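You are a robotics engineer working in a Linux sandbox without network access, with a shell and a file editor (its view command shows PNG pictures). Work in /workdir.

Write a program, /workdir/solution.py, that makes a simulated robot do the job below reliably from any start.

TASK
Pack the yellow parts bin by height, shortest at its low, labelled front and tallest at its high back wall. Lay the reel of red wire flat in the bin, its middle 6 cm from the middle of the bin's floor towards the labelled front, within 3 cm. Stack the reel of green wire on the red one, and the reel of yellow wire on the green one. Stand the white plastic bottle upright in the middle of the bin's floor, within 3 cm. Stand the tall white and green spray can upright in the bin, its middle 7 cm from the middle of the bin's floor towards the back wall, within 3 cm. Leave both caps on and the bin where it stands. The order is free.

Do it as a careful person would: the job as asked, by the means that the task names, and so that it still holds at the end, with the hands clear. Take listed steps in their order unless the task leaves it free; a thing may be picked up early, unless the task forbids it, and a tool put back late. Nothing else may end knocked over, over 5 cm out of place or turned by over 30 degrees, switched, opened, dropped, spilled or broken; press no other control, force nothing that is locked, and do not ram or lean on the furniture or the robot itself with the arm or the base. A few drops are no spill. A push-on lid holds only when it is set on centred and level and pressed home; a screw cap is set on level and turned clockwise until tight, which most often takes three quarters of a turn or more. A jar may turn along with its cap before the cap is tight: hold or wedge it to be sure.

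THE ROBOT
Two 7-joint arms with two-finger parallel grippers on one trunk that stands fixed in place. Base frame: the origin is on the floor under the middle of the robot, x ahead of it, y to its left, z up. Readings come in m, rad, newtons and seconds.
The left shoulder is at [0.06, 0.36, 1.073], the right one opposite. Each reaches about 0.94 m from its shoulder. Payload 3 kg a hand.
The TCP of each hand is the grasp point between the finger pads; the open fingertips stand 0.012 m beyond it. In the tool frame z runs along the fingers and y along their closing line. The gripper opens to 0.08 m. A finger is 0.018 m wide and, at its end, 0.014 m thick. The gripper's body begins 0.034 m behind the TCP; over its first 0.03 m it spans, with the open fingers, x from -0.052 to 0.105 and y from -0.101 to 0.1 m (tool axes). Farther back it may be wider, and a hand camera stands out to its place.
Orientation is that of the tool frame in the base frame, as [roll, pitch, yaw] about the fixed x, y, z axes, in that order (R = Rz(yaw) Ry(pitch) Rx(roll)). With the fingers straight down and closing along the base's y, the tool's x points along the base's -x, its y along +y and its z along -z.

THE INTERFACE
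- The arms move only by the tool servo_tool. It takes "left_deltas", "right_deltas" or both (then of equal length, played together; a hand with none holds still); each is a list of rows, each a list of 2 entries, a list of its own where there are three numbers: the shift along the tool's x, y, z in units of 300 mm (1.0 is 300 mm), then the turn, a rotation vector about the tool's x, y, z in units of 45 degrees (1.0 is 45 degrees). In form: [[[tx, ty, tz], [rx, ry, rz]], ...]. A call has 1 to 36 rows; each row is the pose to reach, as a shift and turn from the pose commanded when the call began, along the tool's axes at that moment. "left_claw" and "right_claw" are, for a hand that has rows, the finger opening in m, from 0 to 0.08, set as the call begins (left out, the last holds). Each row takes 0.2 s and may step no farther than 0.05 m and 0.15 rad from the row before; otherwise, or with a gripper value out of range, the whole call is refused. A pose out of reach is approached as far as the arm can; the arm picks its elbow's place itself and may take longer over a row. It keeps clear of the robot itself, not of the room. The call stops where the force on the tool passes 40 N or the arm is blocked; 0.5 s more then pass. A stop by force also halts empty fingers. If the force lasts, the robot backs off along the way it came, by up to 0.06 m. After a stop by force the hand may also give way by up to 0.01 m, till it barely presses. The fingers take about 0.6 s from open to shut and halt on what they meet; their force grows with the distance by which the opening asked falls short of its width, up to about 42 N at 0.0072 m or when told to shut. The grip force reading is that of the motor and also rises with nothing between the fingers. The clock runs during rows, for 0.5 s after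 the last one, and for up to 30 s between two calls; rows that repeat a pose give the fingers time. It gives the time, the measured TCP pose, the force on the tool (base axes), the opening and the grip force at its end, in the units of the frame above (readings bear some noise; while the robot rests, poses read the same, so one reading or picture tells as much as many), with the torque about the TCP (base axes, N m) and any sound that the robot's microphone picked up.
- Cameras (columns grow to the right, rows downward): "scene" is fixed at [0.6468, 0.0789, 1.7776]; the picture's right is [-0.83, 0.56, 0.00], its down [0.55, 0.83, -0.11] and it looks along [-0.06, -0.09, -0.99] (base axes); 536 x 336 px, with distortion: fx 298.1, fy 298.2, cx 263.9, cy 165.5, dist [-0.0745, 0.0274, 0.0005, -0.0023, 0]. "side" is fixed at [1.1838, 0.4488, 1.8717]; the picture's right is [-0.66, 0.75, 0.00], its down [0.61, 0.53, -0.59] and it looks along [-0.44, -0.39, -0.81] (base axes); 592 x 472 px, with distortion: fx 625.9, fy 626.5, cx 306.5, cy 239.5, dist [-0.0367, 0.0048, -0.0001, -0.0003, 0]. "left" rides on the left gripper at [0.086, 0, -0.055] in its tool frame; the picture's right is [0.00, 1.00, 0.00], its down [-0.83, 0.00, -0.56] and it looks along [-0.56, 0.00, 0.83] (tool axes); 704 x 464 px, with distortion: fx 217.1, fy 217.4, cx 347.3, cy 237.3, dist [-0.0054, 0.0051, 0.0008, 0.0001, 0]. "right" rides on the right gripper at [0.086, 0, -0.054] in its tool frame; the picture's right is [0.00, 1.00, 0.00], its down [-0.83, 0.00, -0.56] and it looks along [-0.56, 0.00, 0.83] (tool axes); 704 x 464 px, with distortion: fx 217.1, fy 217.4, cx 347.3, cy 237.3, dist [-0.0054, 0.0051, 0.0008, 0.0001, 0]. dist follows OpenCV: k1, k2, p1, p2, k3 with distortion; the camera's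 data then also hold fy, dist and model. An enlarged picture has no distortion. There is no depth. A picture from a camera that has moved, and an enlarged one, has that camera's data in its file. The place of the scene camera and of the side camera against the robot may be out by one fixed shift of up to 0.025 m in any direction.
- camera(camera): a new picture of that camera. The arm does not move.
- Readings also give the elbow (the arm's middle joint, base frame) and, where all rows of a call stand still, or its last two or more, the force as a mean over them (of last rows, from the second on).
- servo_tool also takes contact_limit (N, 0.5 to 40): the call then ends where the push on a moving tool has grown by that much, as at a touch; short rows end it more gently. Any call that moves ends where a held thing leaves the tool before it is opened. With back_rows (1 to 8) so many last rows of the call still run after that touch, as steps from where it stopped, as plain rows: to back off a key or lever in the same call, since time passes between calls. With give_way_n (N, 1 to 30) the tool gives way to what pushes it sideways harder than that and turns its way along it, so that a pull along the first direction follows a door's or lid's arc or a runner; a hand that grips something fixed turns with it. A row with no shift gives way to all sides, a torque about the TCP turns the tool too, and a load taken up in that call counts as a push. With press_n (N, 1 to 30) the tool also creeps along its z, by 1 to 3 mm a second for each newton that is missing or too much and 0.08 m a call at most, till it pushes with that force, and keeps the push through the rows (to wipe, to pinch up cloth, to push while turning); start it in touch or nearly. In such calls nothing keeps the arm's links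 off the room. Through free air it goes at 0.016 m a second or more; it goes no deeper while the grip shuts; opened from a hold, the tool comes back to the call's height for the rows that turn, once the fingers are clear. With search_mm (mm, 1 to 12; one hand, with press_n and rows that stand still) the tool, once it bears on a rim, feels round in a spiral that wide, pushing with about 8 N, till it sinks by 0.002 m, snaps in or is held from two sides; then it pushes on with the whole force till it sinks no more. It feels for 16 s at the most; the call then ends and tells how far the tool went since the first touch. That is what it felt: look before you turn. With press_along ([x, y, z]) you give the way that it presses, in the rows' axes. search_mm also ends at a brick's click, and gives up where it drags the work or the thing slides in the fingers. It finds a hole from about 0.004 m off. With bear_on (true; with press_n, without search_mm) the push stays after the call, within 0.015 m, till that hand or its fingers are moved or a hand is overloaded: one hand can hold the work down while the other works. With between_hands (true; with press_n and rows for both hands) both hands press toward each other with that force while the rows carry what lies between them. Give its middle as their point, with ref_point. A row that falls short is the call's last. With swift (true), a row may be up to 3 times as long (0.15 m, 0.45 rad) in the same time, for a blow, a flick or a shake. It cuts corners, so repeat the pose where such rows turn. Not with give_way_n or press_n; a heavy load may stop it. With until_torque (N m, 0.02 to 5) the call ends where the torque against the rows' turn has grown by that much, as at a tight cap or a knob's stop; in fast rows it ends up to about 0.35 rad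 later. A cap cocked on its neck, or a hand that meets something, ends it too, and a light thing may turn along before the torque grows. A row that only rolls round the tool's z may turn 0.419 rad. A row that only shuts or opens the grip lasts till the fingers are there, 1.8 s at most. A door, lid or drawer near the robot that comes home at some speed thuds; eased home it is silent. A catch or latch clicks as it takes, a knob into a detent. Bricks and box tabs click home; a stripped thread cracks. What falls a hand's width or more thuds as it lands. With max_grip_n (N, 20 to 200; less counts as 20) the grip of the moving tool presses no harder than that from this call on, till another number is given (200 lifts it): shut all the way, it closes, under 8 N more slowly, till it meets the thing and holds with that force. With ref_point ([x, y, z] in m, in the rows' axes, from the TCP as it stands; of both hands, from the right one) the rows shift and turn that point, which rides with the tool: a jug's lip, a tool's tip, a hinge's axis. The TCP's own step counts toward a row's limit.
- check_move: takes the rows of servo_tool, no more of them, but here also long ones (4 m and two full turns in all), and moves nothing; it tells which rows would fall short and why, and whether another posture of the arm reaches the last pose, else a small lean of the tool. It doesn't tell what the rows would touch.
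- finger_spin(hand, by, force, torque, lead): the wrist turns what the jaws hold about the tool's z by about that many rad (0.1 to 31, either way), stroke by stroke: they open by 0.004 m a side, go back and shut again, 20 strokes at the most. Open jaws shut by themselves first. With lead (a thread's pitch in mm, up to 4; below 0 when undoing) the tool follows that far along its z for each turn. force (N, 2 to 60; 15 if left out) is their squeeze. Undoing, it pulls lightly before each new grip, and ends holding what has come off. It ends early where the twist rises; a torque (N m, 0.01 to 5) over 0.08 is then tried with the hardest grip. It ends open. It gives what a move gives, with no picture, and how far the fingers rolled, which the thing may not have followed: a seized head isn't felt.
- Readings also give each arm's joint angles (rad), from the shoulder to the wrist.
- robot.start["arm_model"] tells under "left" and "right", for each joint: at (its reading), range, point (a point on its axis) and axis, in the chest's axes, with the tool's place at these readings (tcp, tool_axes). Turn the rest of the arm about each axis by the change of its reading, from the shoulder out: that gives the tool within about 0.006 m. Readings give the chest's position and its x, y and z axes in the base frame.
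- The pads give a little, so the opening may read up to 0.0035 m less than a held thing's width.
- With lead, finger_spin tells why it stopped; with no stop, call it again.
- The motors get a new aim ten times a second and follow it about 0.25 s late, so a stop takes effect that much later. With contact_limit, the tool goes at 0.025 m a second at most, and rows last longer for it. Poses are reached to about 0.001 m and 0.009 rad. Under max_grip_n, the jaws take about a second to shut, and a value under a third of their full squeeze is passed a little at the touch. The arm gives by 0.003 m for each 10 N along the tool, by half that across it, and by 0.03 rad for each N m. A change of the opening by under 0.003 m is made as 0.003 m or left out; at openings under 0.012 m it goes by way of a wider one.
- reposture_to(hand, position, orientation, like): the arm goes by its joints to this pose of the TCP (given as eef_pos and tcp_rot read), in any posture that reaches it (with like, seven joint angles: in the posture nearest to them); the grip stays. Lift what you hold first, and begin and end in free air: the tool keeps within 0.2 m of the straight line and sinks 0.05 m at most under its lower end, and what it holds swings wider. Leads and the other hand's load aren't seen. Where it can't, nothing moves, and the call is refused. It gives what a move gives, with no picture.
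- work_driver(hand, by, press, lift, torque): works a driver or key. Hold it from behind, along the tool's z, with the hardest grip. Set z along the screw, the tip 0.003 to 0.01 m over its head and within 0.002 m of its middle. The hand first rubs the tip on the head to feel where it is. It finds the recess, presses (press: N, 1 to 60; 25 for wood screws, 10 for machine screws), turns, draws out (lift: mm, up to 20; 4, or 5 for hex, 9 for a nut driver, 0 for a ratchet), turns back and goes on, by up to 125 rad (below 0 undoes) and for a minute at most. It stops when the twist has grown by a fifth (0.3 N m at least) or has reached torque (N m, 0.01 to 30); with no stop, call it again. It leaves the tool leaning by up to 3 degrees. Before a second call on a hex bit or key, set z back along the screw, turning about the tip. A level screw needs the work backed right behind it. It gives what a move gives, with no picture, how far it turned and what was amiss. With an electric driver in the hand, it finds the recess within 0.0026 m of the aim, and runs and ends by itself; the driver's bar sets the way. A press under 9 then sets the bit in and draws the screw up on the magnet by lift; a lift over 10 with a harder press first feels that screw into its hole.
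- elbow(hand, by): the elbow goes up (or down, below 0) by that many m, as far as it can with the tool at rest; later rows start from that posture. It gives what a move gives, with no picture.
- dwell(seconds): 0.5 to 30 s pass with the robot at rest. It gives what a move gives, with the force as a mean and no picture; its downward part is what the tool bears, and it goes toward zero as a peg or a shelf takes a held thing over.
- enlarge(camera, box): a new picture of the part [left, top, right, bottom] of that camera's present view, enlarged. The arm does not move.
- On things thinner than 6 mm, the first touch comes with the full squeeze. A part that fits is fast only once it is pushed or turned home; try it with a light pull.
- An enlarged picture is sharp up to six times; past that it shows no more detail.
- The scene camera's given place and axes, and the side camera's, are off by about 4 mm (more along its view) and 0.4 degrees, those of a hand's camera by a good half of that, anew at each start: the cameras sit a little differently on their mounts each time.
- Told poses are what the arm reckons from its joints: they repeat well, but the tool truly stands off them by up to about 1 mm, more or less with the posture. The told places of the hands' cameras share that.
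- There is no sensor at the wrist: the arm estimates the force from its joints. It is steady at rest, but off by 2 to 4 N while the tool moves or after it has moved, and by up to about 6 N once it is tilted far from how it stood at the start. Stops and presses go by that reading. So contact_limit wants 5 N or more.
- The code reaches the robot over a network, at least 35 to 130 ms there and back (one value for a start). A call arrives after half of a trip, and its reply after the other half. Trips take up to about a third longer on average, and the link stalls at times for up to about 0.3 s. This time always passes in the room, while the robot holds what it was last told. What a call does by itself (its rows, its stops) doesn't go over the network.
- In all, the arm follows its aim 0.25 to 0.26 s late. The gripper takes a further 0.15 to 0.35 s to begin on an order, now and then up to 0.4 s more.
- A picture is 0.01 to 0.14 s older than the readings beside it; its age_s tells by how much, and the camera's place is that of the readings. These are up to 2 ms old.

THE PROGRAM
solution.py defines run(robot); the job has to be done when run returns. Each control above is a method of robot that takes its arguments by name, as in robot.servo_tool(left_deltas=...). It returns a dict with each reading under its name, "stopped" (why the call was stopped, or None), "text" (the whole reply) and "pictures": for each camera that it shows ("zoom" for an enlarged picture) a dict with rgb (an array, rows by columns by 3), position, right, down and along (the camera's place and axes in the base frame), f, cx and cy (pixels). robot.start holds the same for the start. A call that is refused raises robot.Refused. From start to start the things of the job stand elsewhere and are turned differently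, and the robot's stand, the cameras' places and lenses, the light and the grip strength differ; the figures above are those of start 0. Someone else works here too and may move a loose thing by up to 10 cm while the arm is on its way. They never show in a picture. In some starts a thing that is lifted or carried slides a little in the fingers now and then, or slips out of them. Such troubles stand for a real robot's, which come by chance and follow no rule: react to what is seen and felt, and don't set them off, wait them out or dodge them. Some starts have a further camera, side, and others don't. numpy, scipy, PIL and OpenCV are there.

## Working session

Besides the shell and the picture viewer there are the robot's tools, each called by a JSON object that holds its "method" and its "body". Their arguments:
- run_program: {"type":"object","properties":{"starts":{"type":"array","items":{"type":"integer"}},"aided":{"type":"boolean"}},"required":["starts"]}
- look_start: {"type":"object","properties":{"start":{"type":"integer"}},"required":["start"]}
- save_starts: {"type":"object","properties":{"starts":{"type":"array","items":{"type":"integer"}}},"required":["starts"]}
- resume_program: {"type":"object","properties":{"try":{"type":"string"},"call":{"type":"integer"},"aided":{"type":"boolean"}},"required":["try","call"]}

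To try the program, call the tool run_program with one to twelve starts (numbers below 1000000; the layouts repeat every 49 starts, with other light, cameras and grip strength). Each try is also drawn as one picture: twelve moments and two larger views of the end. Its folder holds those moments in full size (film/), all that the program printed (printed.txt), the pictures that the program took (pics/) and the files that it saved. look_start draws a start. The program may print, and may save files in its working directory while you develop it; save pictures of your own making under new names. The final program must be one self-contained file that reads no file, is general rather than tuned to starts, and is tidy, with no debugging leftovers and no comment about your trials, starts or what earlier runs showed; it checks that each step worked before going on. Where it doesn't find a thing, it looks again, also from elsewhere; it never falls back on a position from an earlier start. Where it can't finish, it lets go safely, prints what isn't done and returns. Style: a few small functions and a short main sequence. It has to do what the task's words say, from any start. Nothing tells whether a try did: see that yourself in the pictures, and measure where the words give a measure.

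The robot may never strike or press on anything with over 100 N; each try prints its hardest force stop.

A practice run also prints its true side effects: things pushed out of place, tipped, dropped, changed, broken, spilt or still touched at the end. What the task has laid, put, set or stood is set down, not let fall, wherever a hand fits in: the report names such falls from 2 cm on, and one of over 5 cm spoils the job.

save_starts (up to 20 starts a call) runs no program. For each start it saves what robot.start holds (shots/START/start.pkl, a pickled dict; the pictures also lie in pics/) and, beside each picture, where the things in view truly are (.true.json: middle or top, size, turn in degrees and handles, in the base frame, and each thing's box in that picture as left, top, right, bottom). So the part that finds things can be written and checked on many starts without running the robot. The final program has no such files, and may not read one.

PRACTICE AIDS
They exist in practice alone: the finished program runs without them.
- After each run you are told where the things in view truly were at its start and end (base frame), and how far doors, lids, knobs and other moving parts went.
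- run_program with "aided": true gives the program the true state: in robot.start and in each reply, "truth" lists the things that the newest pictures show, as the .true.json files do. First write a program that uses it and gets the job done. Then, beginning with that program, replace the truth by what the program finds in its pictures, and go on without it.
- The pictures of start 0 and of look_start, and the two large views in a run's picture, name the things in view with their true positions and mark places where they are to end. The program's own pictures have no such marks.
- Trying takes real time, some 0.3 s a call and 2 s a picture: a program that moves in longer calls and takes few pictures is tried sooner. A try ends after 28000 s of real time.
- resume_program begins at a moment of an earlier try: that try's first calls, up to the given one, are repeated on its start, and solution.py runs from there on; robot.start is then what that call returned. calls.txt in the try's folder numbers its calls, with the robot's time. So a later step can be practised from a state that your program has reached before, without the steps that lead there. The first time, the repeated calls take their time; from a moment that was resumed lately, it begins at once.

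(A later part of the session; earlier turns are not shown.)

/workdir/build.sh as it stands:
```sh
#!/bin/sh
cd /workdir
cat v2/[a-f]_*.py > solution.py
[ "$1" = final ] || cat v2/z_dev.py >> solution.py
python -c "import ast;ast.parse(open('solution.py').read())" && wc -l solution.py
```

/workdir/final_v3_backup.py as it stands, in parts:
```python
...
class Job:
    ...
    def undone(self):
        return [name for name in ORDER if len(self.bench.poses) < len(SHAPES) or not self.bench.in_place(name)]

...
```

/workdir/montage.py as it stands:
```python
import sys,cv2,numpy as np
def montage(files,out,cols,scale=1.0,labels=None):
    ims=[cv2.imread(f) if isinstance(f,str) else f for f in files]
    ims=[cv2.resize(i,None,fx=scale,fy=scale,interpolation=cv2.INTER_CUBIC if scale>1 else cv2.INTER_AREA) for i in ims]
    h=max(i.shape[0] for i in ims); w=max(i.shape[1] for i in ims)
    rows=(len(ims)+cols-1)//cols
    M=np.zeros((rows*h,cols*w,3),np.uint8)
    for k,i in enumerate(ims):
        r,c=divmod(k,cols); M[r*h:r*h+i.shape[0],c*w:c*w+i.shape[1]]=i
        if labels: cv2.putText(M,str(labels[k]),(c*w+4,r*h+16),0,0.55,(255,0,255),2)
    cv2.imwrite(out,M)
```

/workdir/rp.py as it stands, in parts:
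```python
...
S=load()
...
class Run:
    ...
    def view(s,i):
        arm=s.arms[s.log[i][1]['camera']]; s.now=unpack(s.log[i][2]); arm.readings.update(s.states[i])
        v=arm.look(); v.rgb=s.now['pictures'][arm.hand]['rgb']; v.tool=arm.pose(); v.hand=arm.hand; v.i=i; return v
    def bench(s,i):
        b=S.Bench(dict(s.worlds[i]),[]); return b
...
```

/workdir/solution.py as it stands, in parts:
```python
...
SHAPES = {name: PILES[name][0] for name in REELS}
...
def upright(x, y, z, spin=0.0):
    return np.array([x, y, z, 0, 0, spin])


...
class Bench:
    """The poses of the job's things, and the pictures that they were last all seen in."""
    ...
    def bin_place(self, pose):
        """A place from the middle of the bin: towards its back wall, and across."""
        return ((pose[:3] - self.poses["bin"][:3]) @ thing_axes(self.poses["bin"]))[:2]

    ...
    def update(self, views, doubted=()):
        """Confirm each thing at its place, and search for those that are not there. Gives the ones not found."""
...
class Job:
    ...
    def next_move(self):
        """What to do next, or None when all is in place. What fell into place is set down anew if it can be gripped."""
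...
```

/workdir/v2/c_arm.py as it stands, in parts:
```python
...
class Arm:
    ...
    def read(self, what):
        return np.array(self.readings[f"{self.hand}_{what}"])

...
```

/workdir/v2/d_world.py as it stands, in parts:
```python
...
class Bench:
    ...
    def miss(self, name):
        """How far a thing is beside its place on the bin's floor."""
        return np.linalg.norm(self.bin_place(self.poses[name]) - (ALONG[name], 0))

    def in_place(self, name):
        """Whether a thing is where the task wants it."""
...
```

```bash
cd /workdir; grep -c "was blocked" runs/038_*/trace.txt; python - <<'E'
from rp import *
for s in (116,101,39,128):
    R=Run(f'038_start{s}'); b=R.worlds[R.looks[3]]['bin'][:2]; tr=open(f'runs/038_start{s}/trace.txt').read().splitlines()
    ast=[tr[i-1].split()[0] for i,l in enumerate(tr) if l.startswith('ASTRAY')]
    moved=[]
    for i in range(R.looks[3],len(R.log)):
        n=R.worlds[i]['bin'][:2]
        if np.linalg.norm(n-b)>0.0015: moved.append((i,((n-b)*1000).round().tolist())); b=n
    print(s,'staged drop after call',ast,'bin moved at',moved)
E
grep -E "PLAN|DONE|left the|SURVEY" runs/038_start39/trace.txt runs/038_start101/trace.txt | cut -d: -f2- | cut -c1-150
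```

```text
runs/038_start101/trace.txt:0
runs/038_start116/trace.txt:0
runs/038_start128/trace.txt:0
runs/038_start39/trace.txt:0
116 staged drop after call ['19'] bin moved at []
101 staged drop after call ['63'] bin moved at [(64, [-2.0, -5.0]), (100, [0.0, -2.0])]
39 staged drop after call ['19'] bin moved at []
128 staged drop after call ['20'] bin moved at [(21, [-7.0, 0.0])]
SURVEY 31s missing [] doubted ((),): red -1,-2 | gre -1,-2 | yel -2,-0 | bot 2,-0 a-3 | can 1,-0 | bin -0,-1 a0
PLAN 3s -> ('red reel', 'right', 0.013, [0.589, -0.302, 0.785, 1.571, 0.367], [0.609, -0.015, 0.807, 1.397, 0.37])
DONE red reel False red -3,-286,-4 true [0.593, -0.014, 0.776, 0.0, -10.0]
SURVEY 13s missing [] doubted (('red reel',),): red -1,-0 | gre -1,-2 | yel -2,-0 | bot 2,-0 a-3 | can 1,-0 | bin -0,-0 a0
PLAN 7s -> ('green reel', 'right', 0.013, [0.589, -0.182, 0.785, 0.873, 0.0], [0.592, -0.014, 0.844, 1.397, 0.0])
DONE green reel True gre -0,-4 true [0.592, -0.006, 0.8, 0.0, 31.0]
PLAN 1s -> ('yellow reel', 'left', 0.007, [0.623, 0.13, 0.779, 4.712, -0.175], [0.597, -0.005, 0.831, 4.539, -0.17])
    53 t158 l rows16 [0.626, 0.129, 0.87] gap 0.0179 stopped in row 5 (left hand): the held thing left the tool; the commanded pose is now the measure
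DONE yellow reel False yel -0,-1 true [0.627, 0.13, 0.772, 0.0, 258.0]
SURVEY 11s missing [] doubted (('yellow reel',),): red -0,-1 | gre -0,-4 | yel -1,1 | bot 2,-0 a-3 | can 1,-0 | bin -0,-0 a0
PLAN 1s -> ('yellow reel', 'left', 0.007, [0.626, 0.131, 0.779, 4.887, -0.175], [0.597, -0.005, 0.831, 4.714, -0.17])
DONE yellow reel True yel -0,-3 true [0.597, -0.003, 0.824, 0.0, 248.0]
PLAN 1s -> ('bottle', 'right', 0.0495, [0.741, -0.244, 0.868, 0.175, -0.175], [0.668, -0.0, 0.872, 0.35, -0.17])
DONE bottle True bot 1,2 a2 true [0.666, -0.001, 0.823, 0.0, 182.0]
PLAN 1s -> ('can', 'right', 0.0755, [0.68, -0.357, 0.927, 5.236, -0.349], [0.731, -0.0, 0.931, 5.586, -0.35])
DONE can True can 3,-2 true [0.73, 0.001, 0.856, 0.0, 1.0]
PLAN 0s -> None
SURVEY 1s missing [] doubted ((),): red -0,-1 | gre -1,-4 | yel -0,-3 | bot 1,2 a2 | can 3,-2 | bin -1,-0 a-0
SURVEY 30s missing [] doubted ((),): red -3,-2 | gre -2,-2 | yel -2,0 | bot 1,1 a-1 | can -0,1 | bin 0,1 a-1
PLAN 8s -> ('red reel', 'right', 0.007, [0.637, -0.262, 0.779, 5.236, 0.838], [0.7, -0.35, 0.779, 4.101, 0.84])
    18 t62 r rows22 [0.64, -0.261, 0.86] gap 0.0000 stopped in row 5 (right hand): the held thing left the tool; the commanded pose is now the measure
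DONE red reel False red -0,0 true [0.64, -0.261, 0.772, 0.0, 269.0]
SURVEY 12s missing [] doubted (('red reel',),): red -0,1 | gre -2,-2 | yel -2,0 | bot 1,1 a-1 | can -0,1 | bin 1,1 a-1
PLAN 8s -> ('red reel', 'right', 0.007, [0.64, -0.26, 0.779, 5.236, 0.838], [0.74, -0.35, 0.779, 4.104, 0.84])
    40 t125 r rows3 [0.739, -0.35, 0.801] gap 0.0221 stopped in row 3 (right hand): the held thing left the tool; the commanded pose is now the measur
DONE red reel False red -92,78 true [0.731, -0.34, 0.772, 0.0, 200.0]
SURVEY 12s missing [] doubted (('red reel',),): red -2,2 | gre -2,-2 | yel -2,0 | bot 1,1 a-1 | can -0,1 | bin 1,1 a-1
PLAN 2s -> ('red reel', 'right', 0.013, [0.729, -0.338, 0.785, 5.061, 0.367], [0.656, 0.069, 0.807, 5.85, 0.37])
DONE red reel False red 81,-375,-4 true [0.65, 0.035, 0.776, 0.0, 245.0]
SURVEY 12s missing [] doubted (('red reel',),): red -1,0 | gre -2,-2 | yel -2,0 | bot 1,1 a-1 | can -0,1 | bin 1,1 a-0
PLAN 6s -> ('green reel', 'right', 0.013, [0.62, -0.098, 0.785, 0.349, 0.0], [0.649, 0.035, 0.844, 6.033, 0.0])
DONE green reel True gre -2,-1 true [0.654, 0.036, 0.8, 0.0, 34.0]
PLAN 3s -> ('yellow reel', 'left', 0.013, [0.645, 0.359, 0.785, 5.76, 0.0], [0.652, 0.035, 0.844, 6.033, 0.0])
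DONE yellow reel True yel 1,1 true [0.65, 0.033, 0.824, 0.0, -48.0]
PLAN 1s -> ('bottle', 'right', 0.0495, [0.72, -0.188, 0.868, 5.934, -0.175], [0.7, 0.106, 0.872, 1.146, -0.17])
DONE bottle True bot 3,4 a-11 true [0.701, 0.105, 0.823, 0.0, 53.0]
PLAN 1s -> ('can', 'right', 0.0755, [0.571, -0.242, 0.927, 2.618, 0.576], [0.736, 0.158, 0.931, 3.24, 0.58])
DONE can True can 1,2 true [0.736, 0.155, 0.856, 0.0, -58.0]
PLAN 0s -> None
SURVEY 1s missing [] doubted ((),): red -1,1 | gre -2,-0 | yel 1,1 | bot 3,4 a-11 | can 1,2 | bin 0,1 a-0
```

```bash
cd /workdir; python - <<'E'
from rp import *
R=Run('037_start116'); j=R.job
for i in R.looks[:4]: R.view(i)
w=R.worlds[44]
j.bench=S.Bench({n:S.upright(*p[:2],{'bin':S.BENCH+.0625,'red reel':.776,'green reel':.8}.get(n,S.BENCH+S.SHAPES[n].height/2),p[5]) for n,p in w.items()},[])
print('missing',j.bench.update([R.view(i) for i in R.looks if 48<i<59]))
for n in S.REELS: print(n,j.bench.poses[n][:3].round(3),R.worlds[58][n][:3])
m=j.next_move(); print(m.name,m.shove,j.bench.bin_place(m.goal))
E
./build.sh final; python -m pyflakes solution.py 2>/dev/null; grep -nE "open\(|pickle|truth|start[0-9]" solution.py; cp solution.py final_v4_backup.py; cp -r v2 dev/v2_039
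```

```text
missing []
red reel [ 0.716 -0.025  0.776] [ 0.72  -0.028  0.776]
green reel [ 0.719 -0.024  0.8  ] [ 0.721 -0.023  0.8  ]
yellow reel [0.735 0.147 0.772] [0.735 0.147 0.772]
green reel None [-0.09547225 -0.16971492]
1016 solution.py
```

```bash
cd /workdir; python - <<'E'
from rp import *
R=Run('037_start116'); j=R.job
for i in R.looks[:4]: R.view(i)
w=R.worlds[44]
j.bench=S.Bench({n:S.upright(*p[:2],{'bin':S.BENCH+.0625,'red reel':.776,'green reel':.8}.get(n,S.BENCH+S.SHAPES[n].height/2),p[5]) for n,p in w.items()},[])
j.bench.update([R.view(i) for i in R.looks if 48<i<59]); b=j.bench
print(b.bin_place(b.poses['red reel']),b.miss('red reel'),b.in_place('red reel'),b.in_place('green reel'))
for _ in range(7):
    m=j.next_move()
    if not m: break
    print(m.name,m.shove,b.bin_place(m.goal).round(3),m.grip)
    if m.shove is None: b.poses[m.name]=m.goal
    else: b.poses['red reel'][:2]+=m.shove*(1-.006/np.linalg.norm(m.shove))
print(j.undone())
E
```

```text
[-0.03805539 -0.02488024] 0.03317517621458078 False True
green reel None [-0.095 -0.17 ] 0.007
can [-0.01985726  0.00173728] [ 0.021 -0.031] 0.0755
green reel None [-0.047 -0.024] 0.007
yellow reel None [-0.047 -0.024] 0.007
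bottle None [0.009 0.   ] 0.0495
can None [ 0.072 -0.   ] 0.0755
[]
```

{"method": "run_program", "body": {"starts": [285,286,287,288,289,290,291,292,293,296,302,331], "aided": false}}

```text
start 285: the program ran to its end; ended at 227 s after 87 calls; force stops 0; side effects: none; picture: runs/039_start285/film.png
truly, at the start (base frame, m): red wire reel middle [0.666, -0.304, 0.772], turned 32.0 degrees; parts bin top [0.696, 0.055, 0.764], turned -60.0 degrees; green wire reel middle [0.647, -0.167, 0.772], turned 148.0 degrees; yellow wire reel middle [0.671, 0.266, 0.772], turned 88.0 degrees; alcohol bottle middle [0.742, -0.18, 0.818], turned 144.0 degrees; activator can middle [0.592, -0.434, 0.837], turned -6.0 degrees; can cap middle [0.592, -0.434, 0.92], turned -6.0 degrees; parts bin middle [0.696, 0.055, 0.822], turned -60.0 degrees; radio aerial middle [0.873, 0.173, 0.859], turned to 0.6 degrees (shut -45.0, open 3.0); lid middle [0.742, -0.18, 0.87], turned 144.0 degrees; motor lead middle [0.897, 0.235, 0.863], turned to -0.0 degrees (shut 0.0, open 60.0); cab door middle [0.891, 0.342, 0.862], turned to 0.0 degrees (shut 0.0, open 65.0); battery socket middle [0.921, 0.207, 0.869], turned to 0.0 degrees (shut -25.0, open 0.0); rear wheel middle [0.882, 0.218, 0.796], turned to 0.0 degrees (shut 0.0, open 360.0); video loom middle [0.937, 0.249, 0.898], turned to -0.0 degrees (shut -25.0, open 25.0); video lead middle [0.949, 0.261, 0.935], turned to 0.0 degrees (shut -50.0, open 50.0)
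truly, at the end (base frame, m): red wire reel middle [0.658, 0.014, 0.776], turned 2.0 degrees; parts bin top [0.696, 0.055, 0.764], turned -60.0 degrees; green wire reel middle [0.663, 0.016, 0.8], turned 138.0 degrees; yellow wire reel middle [0.665, 0.012, 0.824], turned 58.0 degrees; alcohol bottle middle [0.704, 0.056, 0.822], turned 114.0 degrees; activator can middle [0.758, 0.084, 0.841], turned 33.0 degrees
truly, parts that move: radio aerial turns from -45 (shut) to 3 (open) degrees: 0.6 at the start, 0.6 to 0.6 on the way, 0.6 at the end; motor lead turns from 0 (shut) to 60 (open) degrees: -0 at the start, -0 to -0 on the way, -0 at the end; cab door turns from 0 (shut) to 65 (open) degrees: 0 at the start, 0 to 0 on the way, 0 at the end; battery socket turns from -25 (shut) to 0 (open) degrees: 0 at the start, 0 to 0 on the way, 0 at the end; rear wheel turns from 0 (shut) to 360 (open) degrees: 0 at the start, 0 to 0 on the way, 0 at the end; video loom turns from -25 (shut) to 25 (open) degrees: -0 at the start, -0 to -0 on the way, -0 at the end; video lead turns from -50 (shut) to 50 (open) degrees: 0 at the start, 0 to 0 on the way, 0 at the end; cooling fan turns from 0 (shut) to 360 (open) degrees: 0 at the start, 0 to 0 on the way, 0 at the end
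The bin is packed.

start 286: the program ran to its end; ended at 264 s after 98 calls; force stops 0; side effects: none; picture: runs/039_start286/film.png
truly, at the start (base frame, m): red wire reel middle [0.663, -0.254, 0.772], turned -55.0 degrees; parts bin top [0.708, 0.043, 0.764], turned -162.0 degrees; green wire reel middle [0.648, -0.137, 0.772], turned -175.0 degrees; yellow wire reel middle [0.686, 0.299, 0.772], turned -37.0 degrees; alcohol bottle middle [0.78, -0.15, 0.818], turned -90.0 degrees; activator can middle [0.777, -0.246, 0.837], turned 30.0 degrees; parts bin middle [0.708, 0.043, 0.822], turned -162.0 degrees; can cap middle [0.777, -0.246, 0.92], turned 30.0 degrees; radio aerial middle [0.873, 0.173, 0.859], turned to 0.6 degrees (shut -45.0, open 3.0); lid middle [0.78, -0.15, 0.87], turned -90.0 degrees; motor lead middle [0.897, 0.235, 0.863], turned to -0.0 degrees (shut 0.0, open 60.0); battery socket middle [0.921, 0.207, 0.869], turned to 0.0 degrees (shut -25.0, open 0.0); rear wheel middle [0.882, 0.218, 0.796], turned to 0.0 degrees (shut 0.0, open 360.0); video loom middle [0.937, 0.249, 0.898], turned to -0.0 degrees (shut -25.0, open 25.0); video lead middle [0.949, 0.261, 0.935], turned to 0.0 degrees (shut -50.0, open 50.0); cab door middle [0.891, 0.342, 0.862], turned to 0.0 degrees (shut 0.0, open 65.0)
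truly, at the end (base frame, m): red wire reel middle [0.704, 0.096, 0.776], turned 3.0 degrees; parts bin top [0.708, 0.043, 0.764], turned -162.0 degrees; green wire reel middle [0.706, 0.092, 0.8], turned -167.0 degrees; yellow wire reel middle [0.705, 0.093, 0.824], turned -48.0 degrees; alcohol bottle middle [0.71, 0.032, 0.822], turned -152.0 degrees; activator can middle [0.728, -0.027, 0.841], turned 49.0 degrees
truly, parts that move: radio aerial turns from -45 (shut) to 3 (open) degrees: 0.6 at the start, 0.6 to 0.6 on the way, 0.6 at the end; motor lead turns from 0 (shut) to 60 (open) degrees: -0 at the start, -0 to -0 on the way, -0 at the end; battery socket turns from -25 (shut) to 0 (open) degrees: 0 at the start, 0 to 0 on the way, 0 at the end; rear wheel turns from 0 (shut) to 360 (open) degrees: 0 at the start, 0 to 0 on the way, 0 at the end; video loom turns from -25 (shut) to 25 (open) degrees: -0 at the start, -0 to -0 on the way, -0 at the end; video lead turns from -50 (shut) to 50 (open) degrees: 0 at the start, 0 to 0 on the way, 0 at the end; cab door turns from 0 (shut) to 65 (open) degrees: 0 at the start, 0 to 0 on the way, 0 at the end; truck camera turns from 0 (shut) to 48 (open) degrees: -0 at the start, -0 to -0 on the way, -0 at the end
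The bin is packed.

start 287: the program ran to its end; ended at 219 s after 84 calls; force stops 0; side effects: none; picture: runs/039_start287/film.png
truly, at the start (base frame, m): red wire reel middle [0.699, -0.312, 0.772], turned -78.0 degrees; parts bin top [0.76, 0.05, 0.764], turned -90.0 degrees; green wire reel middle [0.691, -0.163, 0.772], turned -169.0 degrees; yellow wire reel middle [0.725, 0.29, 0.772], turned -14.0 degrees; alcohol bottle middle [0.672, -0.066, 0.818], turned 8.0 degrees; activator can middle [0.822, -0.145, 0.837], turned 2.0 degrees; parts bin middle [0.76, 0.05, 0.822], turned -90.0 degrees; radio aerial middle [0.923, 0.173, 0.859], turned to 0.6 degrees (shut -45.0, open 3.0); lid middle [0.672, -0.066, 0.87], turned 8.0 degrees; can cap middle [0.822, -0.145, 0.92], turned 2.0 degrees; motor lead middle [0.947, 0.235, 0.863], turned to -0.0 degrees (shut 0.0, open 60.0); battery socket middle [0.971, 0.207, 0.869], turned to 0.0 degrees (shut -25.0, open 0.0); rear wheel middle [0.932, 0.218, 0.796], turned to 0.0 degrees (shut 0.0, open 360.0); cab door middle [0.941, 0.342, 0.862], turned to 0.0 degrees (shut 0.0, open 65.0); video loom middle [0.987, 0.249, 0.898], turned to -0.0 degrees (shut -25.0, open 25.0); video lead middle [0.999, 0.261, 0.935], turned to 0.0 degrees (shut -50.0, open 50.0)
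truly, at the end (base frame, m): red wire reel middle [0.708, 0.067, 0.776], turned -158.0 degrees; green wire reel middle [0.713, 0.072, 0.8], turned -169.0 degrees; yellow wire reel middle [0.712, 0.071, 0.824], turned -84.0 degrees; alcohol bottle middle [0.766, 0.049, 0.822], turned 99.0 degrees; activator can middle [0.825, 0.048, 0.841], turned 12.0 degrees
truly, parts that move: radio aerial turns from -45 (shut) to 3 (open) degrees: 0.6 at the start, 0.6 to 0.6 on the way, 0.6 at the end; motor lead turns from 0 (shut) to 60 (open) degrees: -0 at the start, -0 to -0 on the way, -0 at the end; battery socket turns from -25 (shut) to 0 (open) degrees: 0 at the start, 0 to 0 on the way, 0 at the end; rear wheel turns from 0 (shut) to 360 (open) degrees: 0 at the start, 0 to 0 on the way, 0 at the end; cab door turns from 0 (shut) to 65 (open) degrees: 0 at the start, 0 to 0 on the way, 0 at the end; video loom turns from -25 (shut) to 25 (open) degrees: -0 at the start, -0 to -0 on the way, -0 at the end; video lead turns from -50 (shut) to 50 (open) degrees: 0 at the start, 0 to 0 on the way, 0 at the end; cooling fan turns from 0 (shut) to 360 (open) degrees: 0 at the start, 0 to 0 on the way, 0 at the end
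The bin is packed.

start 288: the program ran to its end; ended at 217 s after 84 calls; force stops 0; side effects: none; picture: runs/039_start288/film.png
truly, at the start (base frame, m): red wire reel middle [0.699, -0.261, 0.772], turned 159.0 degrees; parts bin top [0.76, 0.05, 0.764], turned -90.0 degrees; green wire reel middle [0.675, -0.126, 0.772], turned -12.0 degrees; yellow wire reel middle [0.725, 0.359, 0.772], turned 110.0 degrees; alcohol bottle middle [0.797, -0.152, 0.818], turned 16.0 degrees; activator can middle [0.81, -0.322, 0.837], turned -178.0 degrees; can cap middle [0.81, -0.322, 0.92], turned -178.0 degrees; lid middle [0.797, -0.152, 0.87], turned 16.0 degrees; parts bin middle [0.76, 0.05, 0.822], turned -90.0 degrees; radio aerial middle [0.923, 0.173, 0.859], turned to 0.6 degrees (shut -45.0, open 3.0); motor lead middle [0.947, 0.235, 0.863], turned to -0.0 degrees (shut 0.0, open 60.0); battery socket middle [0.971, 0.207, 0.869], turned to 0.0 degrees (shut -25.0, open 0.0); video lead middle [0.999, 0.261, 0.935], turned to 0.0 degrees (shut -50.0, open 50.0); video loom middle [0.987, 0.249, 0.898], turned to -0.0 degrees (shut -25.0, open 25.0); cab door middle [0.941, 0.342, 0.862], turned to 0.0 degrees (shut 0.0, open 65.0); cooling fan middle [1.0, 0.297, 0.946], turned to 0.0 degrees (shut 0.0, open 360.0)
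truly, at the end (base frame, m): red wire reel middle [0.708, 0.061, 0.776], turned -10.0 degrees; parts bin top [0.76, 0.049, 0.764], turned -90.0 degrees; green wire reel middle [0.711, 0.067, 0.8], turned -52.0 degrees; yellow wire reel middle [0.709, 0.065, 0.824], turned 40.0 degrees; alcohol bottle middle [0.768, 0.048, 0.822], turned 96.0 degrees; activator can middle [0.831, 0.049, 0.841], turned -158.0 degrees
truly, parts that move: radio aerial turns from -45 (shut) to 3 (open) degrees: 0.6 at the start, 0.6 to 0.6 on the way, 0.6 at the end; motor lead turns from 0 (shut) to 60 (open) degrees: -0 at the start, -0 to -0 on the way, -0 at the end; battery socket turns from -25 (shut) to 0 (open) degrees: 0 at the start, 0 to 0 on the way, 0 at the end; video lead turns from -50 (shut) to 50 (open) degrees: 0 at the start, 0 to 0 on the way, 0 at the end; video loom turns from -25 (shut) to 25 (open) degrees: -0 at the start, -0 to -0 on the way, -0 at the end; cab door turns from 0 (shut) to 65 (open) degrees: 0 at the start, 0 to 0 on the way, 0 at the end; cooling fan turns from 0 (shut) to 360 (open) degrees: 0 at the start, 0 to 0 on the way, 0 at the end; truck camera turns from 0 (shut) to 48 (open) degrees: -0 at the start, -0 to -0 on the way, -0 at the end
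The bin is packed.

start 289: the program ran to its end; ended at 221 s after 85 calls; force stops 0; side effects: none; picture: runs/039_start289/film.png
truly, at the start (base frame, m): red wire reel middle [0.7, -0.341, 0.772], turned -23.0 degrees; parts bin top [0.76, 0.0, 0.764], turned -90.0 degrees; green wire reel middle [0.69, -0.18, 0.772], turned -90.0 degrees; yellow wire reel middle [0.701, 0.272, 0.772], turned -57.0 degrees; alcohol bottle middle [0.845, -0.127, 0.818], turned 52.0 degrees; activator can middle [0.713, -0.254, 0.837], turned 176.0 degrees; can cap middle [0.713, -0.254, 0.92], turned 176.0 degrees; lid middle [0.845, -0.127, 0.87], turned 52.0 degrees; parts bin middle [0.76, 0.0, 0.822], turned -90.0 degrees; radio aerial middle [0.923, 0.123, 0.859], turned to 0.6 degrees (shut -45.0, open 3.0)
truly, at the end (base frame, m): red wire reel middle [0.71, 0.016, 0.776], turned -53.0 degrees; parts bin top [0.76, 0.0, 0.764], turned -90.0 degrees; green wire reel middle [0.714, 0.017, 0.8], turned 120.0 degrees; yellow wire reel middle [0.711, 0.018, 0.824], turned -127.0 degrees; alcohol bottle middle [0.77, 0.001, 0.822], turned 93.0 degrees; activator can middle [0.834, 0.003, 0.841], turned -173.0 degrees
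truly, parts that move: radio aerial turns from -45 (shut) to 3 (open) degrees: 0.6 at the start, 0.6 to 0.6 on the way, 0.6 at the end; cab door turns from 0 (shut) to 65 (open) degrees: 0 at the start, 0 to 0 on the way, 0 at the end; truck camera turns from 0 (shut) to 48 (open) degrees: -0 at the start, -0 to -0 on the way, -0 at the end; cooling fan turns from 0 (shut) to 360 (open) degrees: 0 at the start, 0 to 0 on the way, 0 at the end; motor lead turns from 0 (shut) to 60 (open) degrees: -0 at the start, -0 to -0 on the way, -0 at the end; video lead turns from -50 (shut) to 50 (open) degrees: 0 at the start, 0 to 0 on the way, 0 at the end; video loom turns from -25 (shut) to 25 (open) degrees: -0 at the start, -0 to -0 on the way, -0 at the end; battery socket turns from -25 (shut) to 0 (open) degrees: 0 at the start, 0 to 0 on the way, 0 at the end
The bin is packed.

start 290: the program ran to its end; ended at 220 s after 87 calls; force stops 0; side effects: none; picture: runs/039_start290/film.png
truly, at the start (base frame, m): red wire reel middle [0.64, -0.25, 0.772], turned -90.0 degrees; parts bin top [0.694, 0.059, 0.764], turned -67.0 degrees; green wire reel middle [0.64, -0.13, 0.772], turned -90.0 degrees; yellow wire reel middle [0.658, 0.363, 0.772], turned 164.0 degrees; alcohol bottle middle [0.79, -0.104, 0.818], turned 167.0 degrees; activator can middle [0.589, -0.346, 0.837], turned -6.0 degrees; can cap middle [0.589, -0.346, 0.92], turned -6.0 degrees; parts bin middle [0.694, 0.059, 0.822], turned -67.0 degrees; lid middle [0.79, -0.104, 0.87], turned 167.0 degrees; fresh paper towel middle [0.9, -0.32, 0.76], its own corners [[0.852, -0.255, 0.76], [0.839, -0.374, 0.76], [0.948, -0.385, 0.76], [0.961, -0.266, 0.76]], 100% lying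 open; radio aerial middle [0.873, 0.173, 0.859], turned to 0.6 degrees (shut -45.0, open 3.0); motor lead middle [0.897, 0.236, 0.863], turned to -0.0 degrees (shut 0.0, open 60.0); work stand middle [0.945, -0.485, 0.793], turned -90.0 degrees; printed bumper middle [0.911, -0.166, 0.778], turned -10.0 degrees; rear wheel middle [0.881, 0.218, 0.796], turned to 0.0 degrees (shut 0.0, open 360.0)
truly, at the end (base frame, m): red wire reel middle [0.653, 0.025, 0.776], turned -107.0 degrees; parts bin top [0.694, 0.059, 0.764], turned -67.0 degrees; green wire reel middle [0.657, 0.026, 0.8], turned -87.0 degrees; yellow wire reel middle [0.657, 0.032, 0.824], turned 106.0 degrees; alcohol bottle middle [0.703, 0.062, 0.822], turned 109.0 degrees; activator can middle [0.761, 0.085, 0.841], turned 16.0 degrees
truly, parts that move: radio aerial turns from -45 (shut) to 3 (open) degrees: 0.6 at the start, 0.6 to 0.6 on the way, 0.6 at the end; motor lead turns from 0 (shut) to 60 (open) degrees: -0 at the start, -0 to -0 on the way, -0 at the end; rear wheel turns from 0 (shut) to 360 (open) degrees: 0 at the start, 0 to 0 on the way, 0 at the end; cooling fan turns from 0 (shut) to 360 (open) degrees: 0 at the start, 0 to 0 on the way, 0 at the end; cab door turns from 0 (shut) to 65 (open) degrees: 0 at the start, 0 to 0 on the way, 0 at the end; video aerial turns from -50 (shut) to 50 (open) degrees: 0 at the start, 0 to 0 on the way, 0 at the end; video lead turns from -50 (shut) to 50 (open) degrees: 0 at the start, 0 to 0 on the way, 0 at the end; video loom turns from -25 (shut) to 25 (open) degrees: -0 at the start, -0 to -0 on the way, -0 at the end
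The bin is packed.

start 291: the program ran to its end; ended at 227 s after 85 calls; force stops 0; side effects: none; picture: runs/039_start291/film.png
truly, at the start (base frame, m): red wire reel middle [0.62, -0.206, 0.772], turned -150.0 degrees; parts bin top [0.71, 0.1, 0.764], turned -90.0 degrees; green wire reel middle [0.623, -0.11, 0.772], turned -38.0 degrees; yellow wire reel middle [0.661, 0.261, 0.772], turned -133.0 degrees; alcohol bottle middle [0.732, -0.171, 0.818], turned 12.0 degrees; activator can middle [0.711, -0.44, 0.837], turned -15.0 degrees; parts bin middle [0.71, 0.1, 0.822], turned -90.0 degrees; lid middle [0.732, -0.171, 0.87], turned 12.0 degrees; radio aerial middle [0.873, 0.223, 0.859], turned to 0.6 degrees (shut -45.0, open 3.0); can cap middle [0.711, -0.44, 0.92], turned -15.0 degrees; motor lead middle [0.897, 0.285, 0.863], turned to -0.0 degrees (shut 0.0, open 60.0); battery socket middle [0.921, 0.257, 0.869], turned to 0.0 degrees (shut -25.0, open 0.0); video lead middle [0.949, 0.311, 0.935], turned to 0.0 degrees (shut -50.0, open 50.0); video loom middle [0.937, 0.299, 0.898], turned to -0.0 degrees (shut -25.0, open 25.0); cooling fan middle [0.95, 0.347, 0.946], turned to 0.0 degrees (shut 0.0, open 360.0); rear wheel middle [0.882, 0.268, 0.796], turned to 0.0 degrees (shut 0.0, open 360.0)
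truly, at the end (base frame, m): red wire reel middle [0.662, 0.085, 0.776], turned -90.0 degrees; parts bin top [0.71, 0.1, 0.764], turned -90.0 degrees; green wire reel middle [0.667, 0.084, 0.8], turned -37.0 degrees; yellow wire reel middle [0.664, 0.084, 0.824], turned 27.0 degrees; alcohol bottle middle [0.722, 0.098, 0.822], turned 92.0 degrees; activator can middle [0.783, 0.097, 0.841], turned 35.0 degrees
truly, parts that move: radio aerial turns from -45 (shut) to 3 (open) degrees: 0.6 at the start, 0.6 to 0.6 on the way, 0.6 at the end; motor lead turns from 0 (shut) to 60 (open) degrees: -0 at the start, -0 to -0 on the way, -0 at the end; battery socket turns from -25 (shut) to 0 (open) degrees: 0 at the start, 0 to 0 on the way, 0 at the end; video lead turns from -50 (shut) to 50 (open) degrees: 0 at the start, 0 to 0 on the way, 0 at the end; video loom turns from -25 (shut) to 25 (open) degrees: -0 at the start, -0 to -0 on the way, -0 at the end; cooling fan turns from 0 (shut) to 360 (open) degrees: 0 at the start, 0 to 0 on the way, 0 at the end; rear wheel turns from 0 (shut) to 360 (open) degrees: 0 at the start, 0 to 0 on the way, 0 at the end; truck camera turns from 0 (shut) to 48 (open) degrees: -0 at the start, -0 to -0 on the way, -0 at the end
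The bin is packed.

start 292: the program ran to its end; ended at 252 s after 98 calls; force stops 0; side effects: none; picture: runs/039_start292/film.png
truly, at the start (base frame, m): red wire reel middle [0.719, -0.273, 0.772], turned -4.0 degrees; parts bin top [0.76, 0.1, 0.764], turned -90.0 degrees; green wire reel middle [0.702, -0.074, 0.772], turned 90.0 degrees; yellow wire reel middle [0.722, 0.25, 0.772], turned -106.0 degrees; alcohol bottle middle [0.844, -0.147, 0.818], turned 25.0 degrees; activator can middle [0.83, -0.23, 0.837], turned -90.0 degrees; parts bin middle [0.76, 0.1, 0.822], turned -90.0 degrees; radio aerial middle [0.923, 0.223, 0.859], turned to 0.6 degrees (shut -45.0, open 3.0)
truly, at the end (base frame, m): red wire reel middle [0.709, 0.115, 0.776], turned 137.0 degrees; parts bin top [0.76, 0.1, 0.764], turned -90.0 degrees; green wire reel middle [0.716, 0.117, 0.8], turned 141.0 degrees; yellow wire reel middle [0.714, 0.117, 0.824], turned -116.0 degrees; alcohol bottle middle [0.77, 0.101, 0.822], turned 95.0 degrees; activator can middle [0.834, 0.101, 0.841], turned -70.0 degrees
truly, parts that move: radio aerial turns from -45 (shut) to 3 (open) degrees: 0.6 at the start, 0.6 to 0.6 on the way, 0.6 at the end; cab door turns from 0 (shut) to 65 (open) degrees: 0 at the start, 0 to 0 on the way, 0 at the end; cooling fan turns from 0 (shut) to 360 (open) degrees: 0 at the start, 0 to 0 on the way, 0 at the end; truck camera turns from 0 (shut) to 48 (open) degrees: -0 at the start, -0 to -0 on the way, -0 at the end; video aerial turns from -50 (shut) to 50 (open) degrees: 0 at the start, 0 to 0 on the way, 0 at the end; video lead turns from -50 (shut) to 50 (open) degrees: 0 at the start, 0 to 0 on the way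, 0 at the end; motor lead turns from 0 (shut) to 60 (open) degrees: -0 at the start, -0 to -0 on the way, -0 at the end; video loom turns from -25 (shut) to 25 (open) degrees: -0 at the start, -0 to -0 on the way, -0 at the end
The bin is packed.

start 293: the program ran to its end; ended at 147 s after 42 calls; force stops 0; side effects: wire reel green tipped; picture: runs/039_start293/film.png
truly, at the start (base frame, m): red wire reel middle [0.579, -0.363, 0.772], turned -163.0 degrees; parts bin top [0.66, 0.0, 0.764], turned -90.0 degrees; green wire reel middle [0.579, -0.212, 0.772], turned -119.0 degrees; yellow wire reel middle [0.609, 0.237, 0.772], turned -142.0 degrees; alcohol bottle middle [0.73, -0.2, 0.818], turned -90.0 degrees; activator can middle [0.732, -0.577, 0.837], turned -158.0 degrees; parts bin middle [0.66, 0.0, 0.822], turned -90.0 degrees; radio aerial middle [0.823, 0.123, 0.859], turned to 0.6 degrees (shut -45.0, open 3.0); motor lead middle [0.847, 0.186, 0.863], turned to -0.0 degrees (shut 0.0, open 60.0); battery socket middle [0.871, 0.157, 0.869], turned to 0.0 degrees (shut -25.0, open 0.0); rear wheel middle [0.831, 0.168, 0.796], turned to 0.0 degrees (shut 0.0, open 360.0); video loom middle [0.887, 0.199, 0.898], turned to -0.0 degrees (shut -25.0, open 25.0); video lead middle [0.899, 0.211, 0.935], turned to 0.0 degrees (shut -50.0, open 50.0); lid middle [0.73, -0.2, 0.87], turned -90.0 degrees; can cap middle [0.732, -0.577, 0.92], turned -158.0 degrees; cooling fan middle [0.9, 0.247, 0.946], turned to 0.0 degrees (shut 0.0, open 360.0)
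truly, at the end (base frame, m): red wire reel middle [0.609, 0.014, 0.776], turned 127.0 degrees; parts bin top [0.66, 0.0, 0.764], turned -90.0 degrees; green wire reel middle [0.692, -0.534, 0.786], turned -59.0 degrees; yellow wire reel middle [0.609, 0.237, 0.772], turned -142.0 degrees; alcohol bottle middle [0.73, -0.2, 0.818], turned -90.0 degrees; activator can middle [0.732, -0.577, 0.837], turned -158.0 degrees; can cap middle [0.732, -0.577, 0.92], turned -158.0 degrees
truly, parts that move: radio aerial turns from -45 (shut) to 3 (open) degrees: 0.6 at the start, 0.6 to 0.6 on the way, 0.6 at the end; motor lead turns from 0 (shut) to 60 (open) degrees: -0 at the start, -0 to -0 on the way, -0 at the end; battery socket turns from -25 (shut) to 0 (open) degrees: 0 at the start, 0 to 0 on the way, 0 at the end; rear wheel turns from 0 (shut) to 360 (open) degrees: 0 at the start, 0 to 0 on the way, 0 at the end; video loom turns from -25 (shut) to 25 (open) degrees: -0 at the start, -0 to -0 on the way, -0 at the end; video lead turns from -50 (shut) to 50 (open) degrees: 0 at the start, 0 to 0 on the way, 0 at the end; cooling fan turns from 0 (shut) to 360 (open) degrees: 0 at the start, 0 to 0 on the way, 0 at the end; cab door turns from 0 (shut) to 65 (open) degrees: 0 at the start, 0 to 0 on the way, 0 at the end
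Stopped: the hand can't get at the green reel
Not done: green reel, yellow reel, bottle, can

start 296: the program ran to its end; ended at 374 s after 135 calls; force stops 0; side effects: none; picture: runs/039_start296/film.png
truly, at the start (base frame, m): red wire reel middle [0.69, -0.3, 0.772], turned -90.0 degrees; parts bin top [0.757, -0.058, 0.764], turned -92.0 degrees; green wire reel middle [0.69, -0.18, 0.772], turned -90.0 degrees; yellow wire reel middle [0.737, 0.265, 0.772], turned 93.0 degrees; alcohol bottle middle [0.756, -0.251, 0.818], turned -85.0 degrees; activator can middle [0.747, -0.406, 0.837], turned 19.0 degrees; can cap middle [0.747, -0.406, 0.92], turned 19.0 degrees; lid middle [0.756, -0.251, 0.87], turned -85.0 degrees; parts bin middle [0.757, -0.058, 0.822], turned -92.0 degrees; radio aerial middle [0.923, 0.123, 0.859], turned to 0.6 degrees (shut -45.0, open 3.0); motor lead middle [0.947, 0.185, 0.863], turned to -0.0 degrees (shut 0.0, open 60.0); battery socket middle [0.971, 0.157, 0.869], turned to 0.0 degrees (shut -25.0, open 0.0); rear wheel middle [0.932, 0.168, 0.796], turned to 0.0 degrees (shut 0.0, open 360.0); cab door middle [0.941, 0.292, 0.862], turned to 0.0 degrees (shut 0.0, open 65.0); video loom middle [0.987, 0.199, 0.898], turned to -0.0 degrees (shut -25.0, open 25.0); video lead middle [0.999, 0.211, 0.935], turned to 0.0 degrees (shut -50.0, open 50.0)
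truly, at the end (base frame, m): red wire reel middle [0.704, -0.072, 0.776], turned 179.0 degrees; parts bin top [0.757, -0.058, 0.764], turned -92.0 degrees; green wire reel middle [0.706, -0.073, 0.8], turned -111.0 degrees; yellow wire reel middle [0.704, -0.073, 0.824], turned 61.0 degrees; alcohol bottle middle [0.763, -0.058, 0.822], turned -88.0 degrees; activator can middle [0.828, -0.06, 0.841], turned 36.0 degrees
truly, parts that move: radio aerial turns from -45 (shut) to 3 (open) degrees: 0.6 at the start, 0.6 to 0.6 on the way, 0.6 at the end; motor lead turns from 0 (shut) to 60 (open) degrees: -0 at the start, -0 to -0 on the way, -0 at the end; battery socket turns from -25 (shut) to 0 (open) degrees: 0 at the start, 0 to 0 on the way, 0 at the end; rear wheel turns from 0 (shut) to 360 (open) degrees: 0 at the start, 0 to 0 on the way, 0 at the end; cab door turns from 0 (shut) to 65 (open) degrees: 0 at the start, 0 to 0 on the way, 0 at the end; video loom turns from -25 (shut) to 25 (open) degrees: -0 at the start, -0 to -0 on the way, -0 at the end; video lead turns from -50 (shut) to 50 (open) degrees: 0 at the start, 0 to 0 on the way, 0 at the end; truck camera turns from 0 (shut) to 48 (open) degrees: -0 at the start, -0 to -0 on the way, -0 at the end
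The bin is packed.

start 302: the program ran to its end; ended at 325 s after 117 calls; force stops 0; side effects: none; picture: runs/039_start302/film.png
truly, at the start (base frame, m): red wire reel middle [0.685, -0.241, 0.772], turned -133.0 degrees; parts bin top [0.76, 0.1, 0.764], turned -90.0 degrees; green wire reel middle [0.681, -0.098, 0.772], turned 111.0 degrees; yellow wire reel middle [0.721, 0.276, 0.772], turned 169.0 degrees; alcohol bottle middle [0.84, -0.145, 0.818], turned -164.0 degrees; activator can middle [0.838, -0.367, 0.837], turned -80.0 degrees; parts bin middle [0.76, 0.1, 0.822], turned -90.0 degrees; lid middle [0.84, -0.145, 0.87], turned -164.0 degrees; can cap middle [0.838, -0.367, 0.92], turned -80.0 degrees; radio aerial middle [0.923, 0.223, 0.859], turned to 0.6 degrees (shut -45.0, open 3.0); motor lead middle [0.947, 0.286, 0.863], turned to -0.0 degrees (shut 0.0, open 60.0)
truly, at the end (base frame, m): red wire reel middle [0.709, 0.113, 0.776], turned -32.0 degrees; parts bin top [0.76, 0.1, 0.764], turned -90.0 degrees; green wire reel middle [0.713, 0.112, 0.8], turned 162.0 degrees; yellow wire reel middle [0.711, 0.115, 0.824], turned 150.0 degrees; alcohol bottle middle [0.77, 0.101, 0.822], turned -89.0 degrees; activator can middle [0.834, 0.1, 0.841], turned -50.0 degrees
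truly, parts that move: radio aerial turns from -45 (shut) to 3 (open) degrees: 0.6 at the start, 0.6 to 0.6 on the way, 0.6 at the end; motor lead turns from 0 (shut) to 60 (open) degrees: -0 at the start, -0 to -0 on the way, -0 at the end; cab door turns from 0 (shut) to 65 (open) degrees: 0 at the start, 0 to 0 on the way, 0 at the end; cooling fan turns from 0 (shut) to 360 (open) degrees: 0 at the start, 0 to 0 on the way, 0 at the end; truck camera turns from 0 (shut) to 48 (open) degrees: -0 at the start, -0 to -0 on the way, -0 at the end; video aerial turns from -50 (shut) to 50 (open) degrees: 0 at the start, 0 to 0 on the way, 0 at the end; video lead turns from -50 (shut) to 50 (open) degrees: 0 at the start, 0 to 0 on the way, 0 at the end; video loom turns from -25 (shut) to 25 (open) degrees: -0 at the start, -0 to -0 on the way, -0 at the end
The bin is packed.

start 331: the program ran to its end; ended at 248 s after 98 calls; force stops 0; side effects: none; picture: runs/039_start331/film.png
truly, at the start (base frame, m): red wire reel middle [0.706, -0.27, 0.772], turned -144.0 degrees; parts bin top [0.743, 0.087, 0.764], turned -118.0 degrees; green wire reel middle [0.689, -0.108, 0.772], turned -118.0 degrees; yellow wire reel middle [0.724, 0.333, 0.772], turned -158.0 degrees; alcohol bottle middle [0.816, -0.127, 0.818], turned -2.0 degrees; activator can middle [0.838, -0.283, 0.837], turned -176.0 degrees; parts bin middle [0.743, 0.087, 0.822], turned -118.0 degrees; can cap middle [0.838, -0.283, 0.92], turned -176.0 degrees; lid middle [0.816, -0.127, 0.87], turned -2.0 degrees; radio aerial middle [0.923, 0.223, 0.859], turned to 0.6 degrees (shut -45.0, open 3.0); motor lead middle [0.947, 0.286, 0.863], turned to -0.0 degrees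 (shut 0.0, open 60.0); rear wheel middle [0.931, 0.268, 0.796], turned to 0.0 degrees (shut 0.0, open 360.0); cab door middle [0.941, 0.392, 0.862], turned to 0.0 degrees (shut 0.0, open 65.0); battery socket middle [0.971, 0.257, 0.869], turned to 0.0 degrees (shut -25.0, open 0.0); video loom middle [0.987, 0.299, 0.898], turned to -0.0 degrees (shut -25.0, open 25.0)
truly, at the end (base frame, m): red wire reel middle [0.703, 0.122, 0.776], turned -29.0 degrees; green wire reel middle [0.707, 0.122, 0.8], turned -75.0 degrees; yellow wire reel middle [0.706, 0.123, 0.824], turned -175.0 degrees; alcohol bottle middle [0.749, 0.082, 0.822], turned 61.0 degrees; activator can middle [0.805, 0.055, 0.841], turned -153.0 degrees
truly, parts that move: radio aerial turns from -45 (shut) to 3 (open) degrees: 0.6 at the start, 0.6 to 0.6 on the way, 0.6 at the end; motor lead turns from 0 (shut) to 60 (open) degrees: -0 at the start, -0 to -0 on the way, -0 at the end; rear wheel turns from 0 (shut) to 360 (open) degrees: 0 at the start, 0 to 0 on the way, 0 at the end; cab door turns from 0 (shut) to 65 (open) degrees: 0 at the start, 0 to 0 on the way, 0 at the end; battery socket turns from -25 (shut) to 0 (open) degrees: 0 at the start, 0 to 0 on the way, 0 at the end; video loom turns from -25 (shut) to 25 (open) degrees: -0 at the start, -0 to -0 on the way, -0 at the end; cooling fan turns from 0 (shut) to 360 (open) degrees: 0 at the start, 0 to 0 on the way, 0 at the end; truck camera turns from 0 (shut) to 48 (open) degrees: -0 at the start, -0 to -0 on the way, -0 at the end
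The bin is packed.
```

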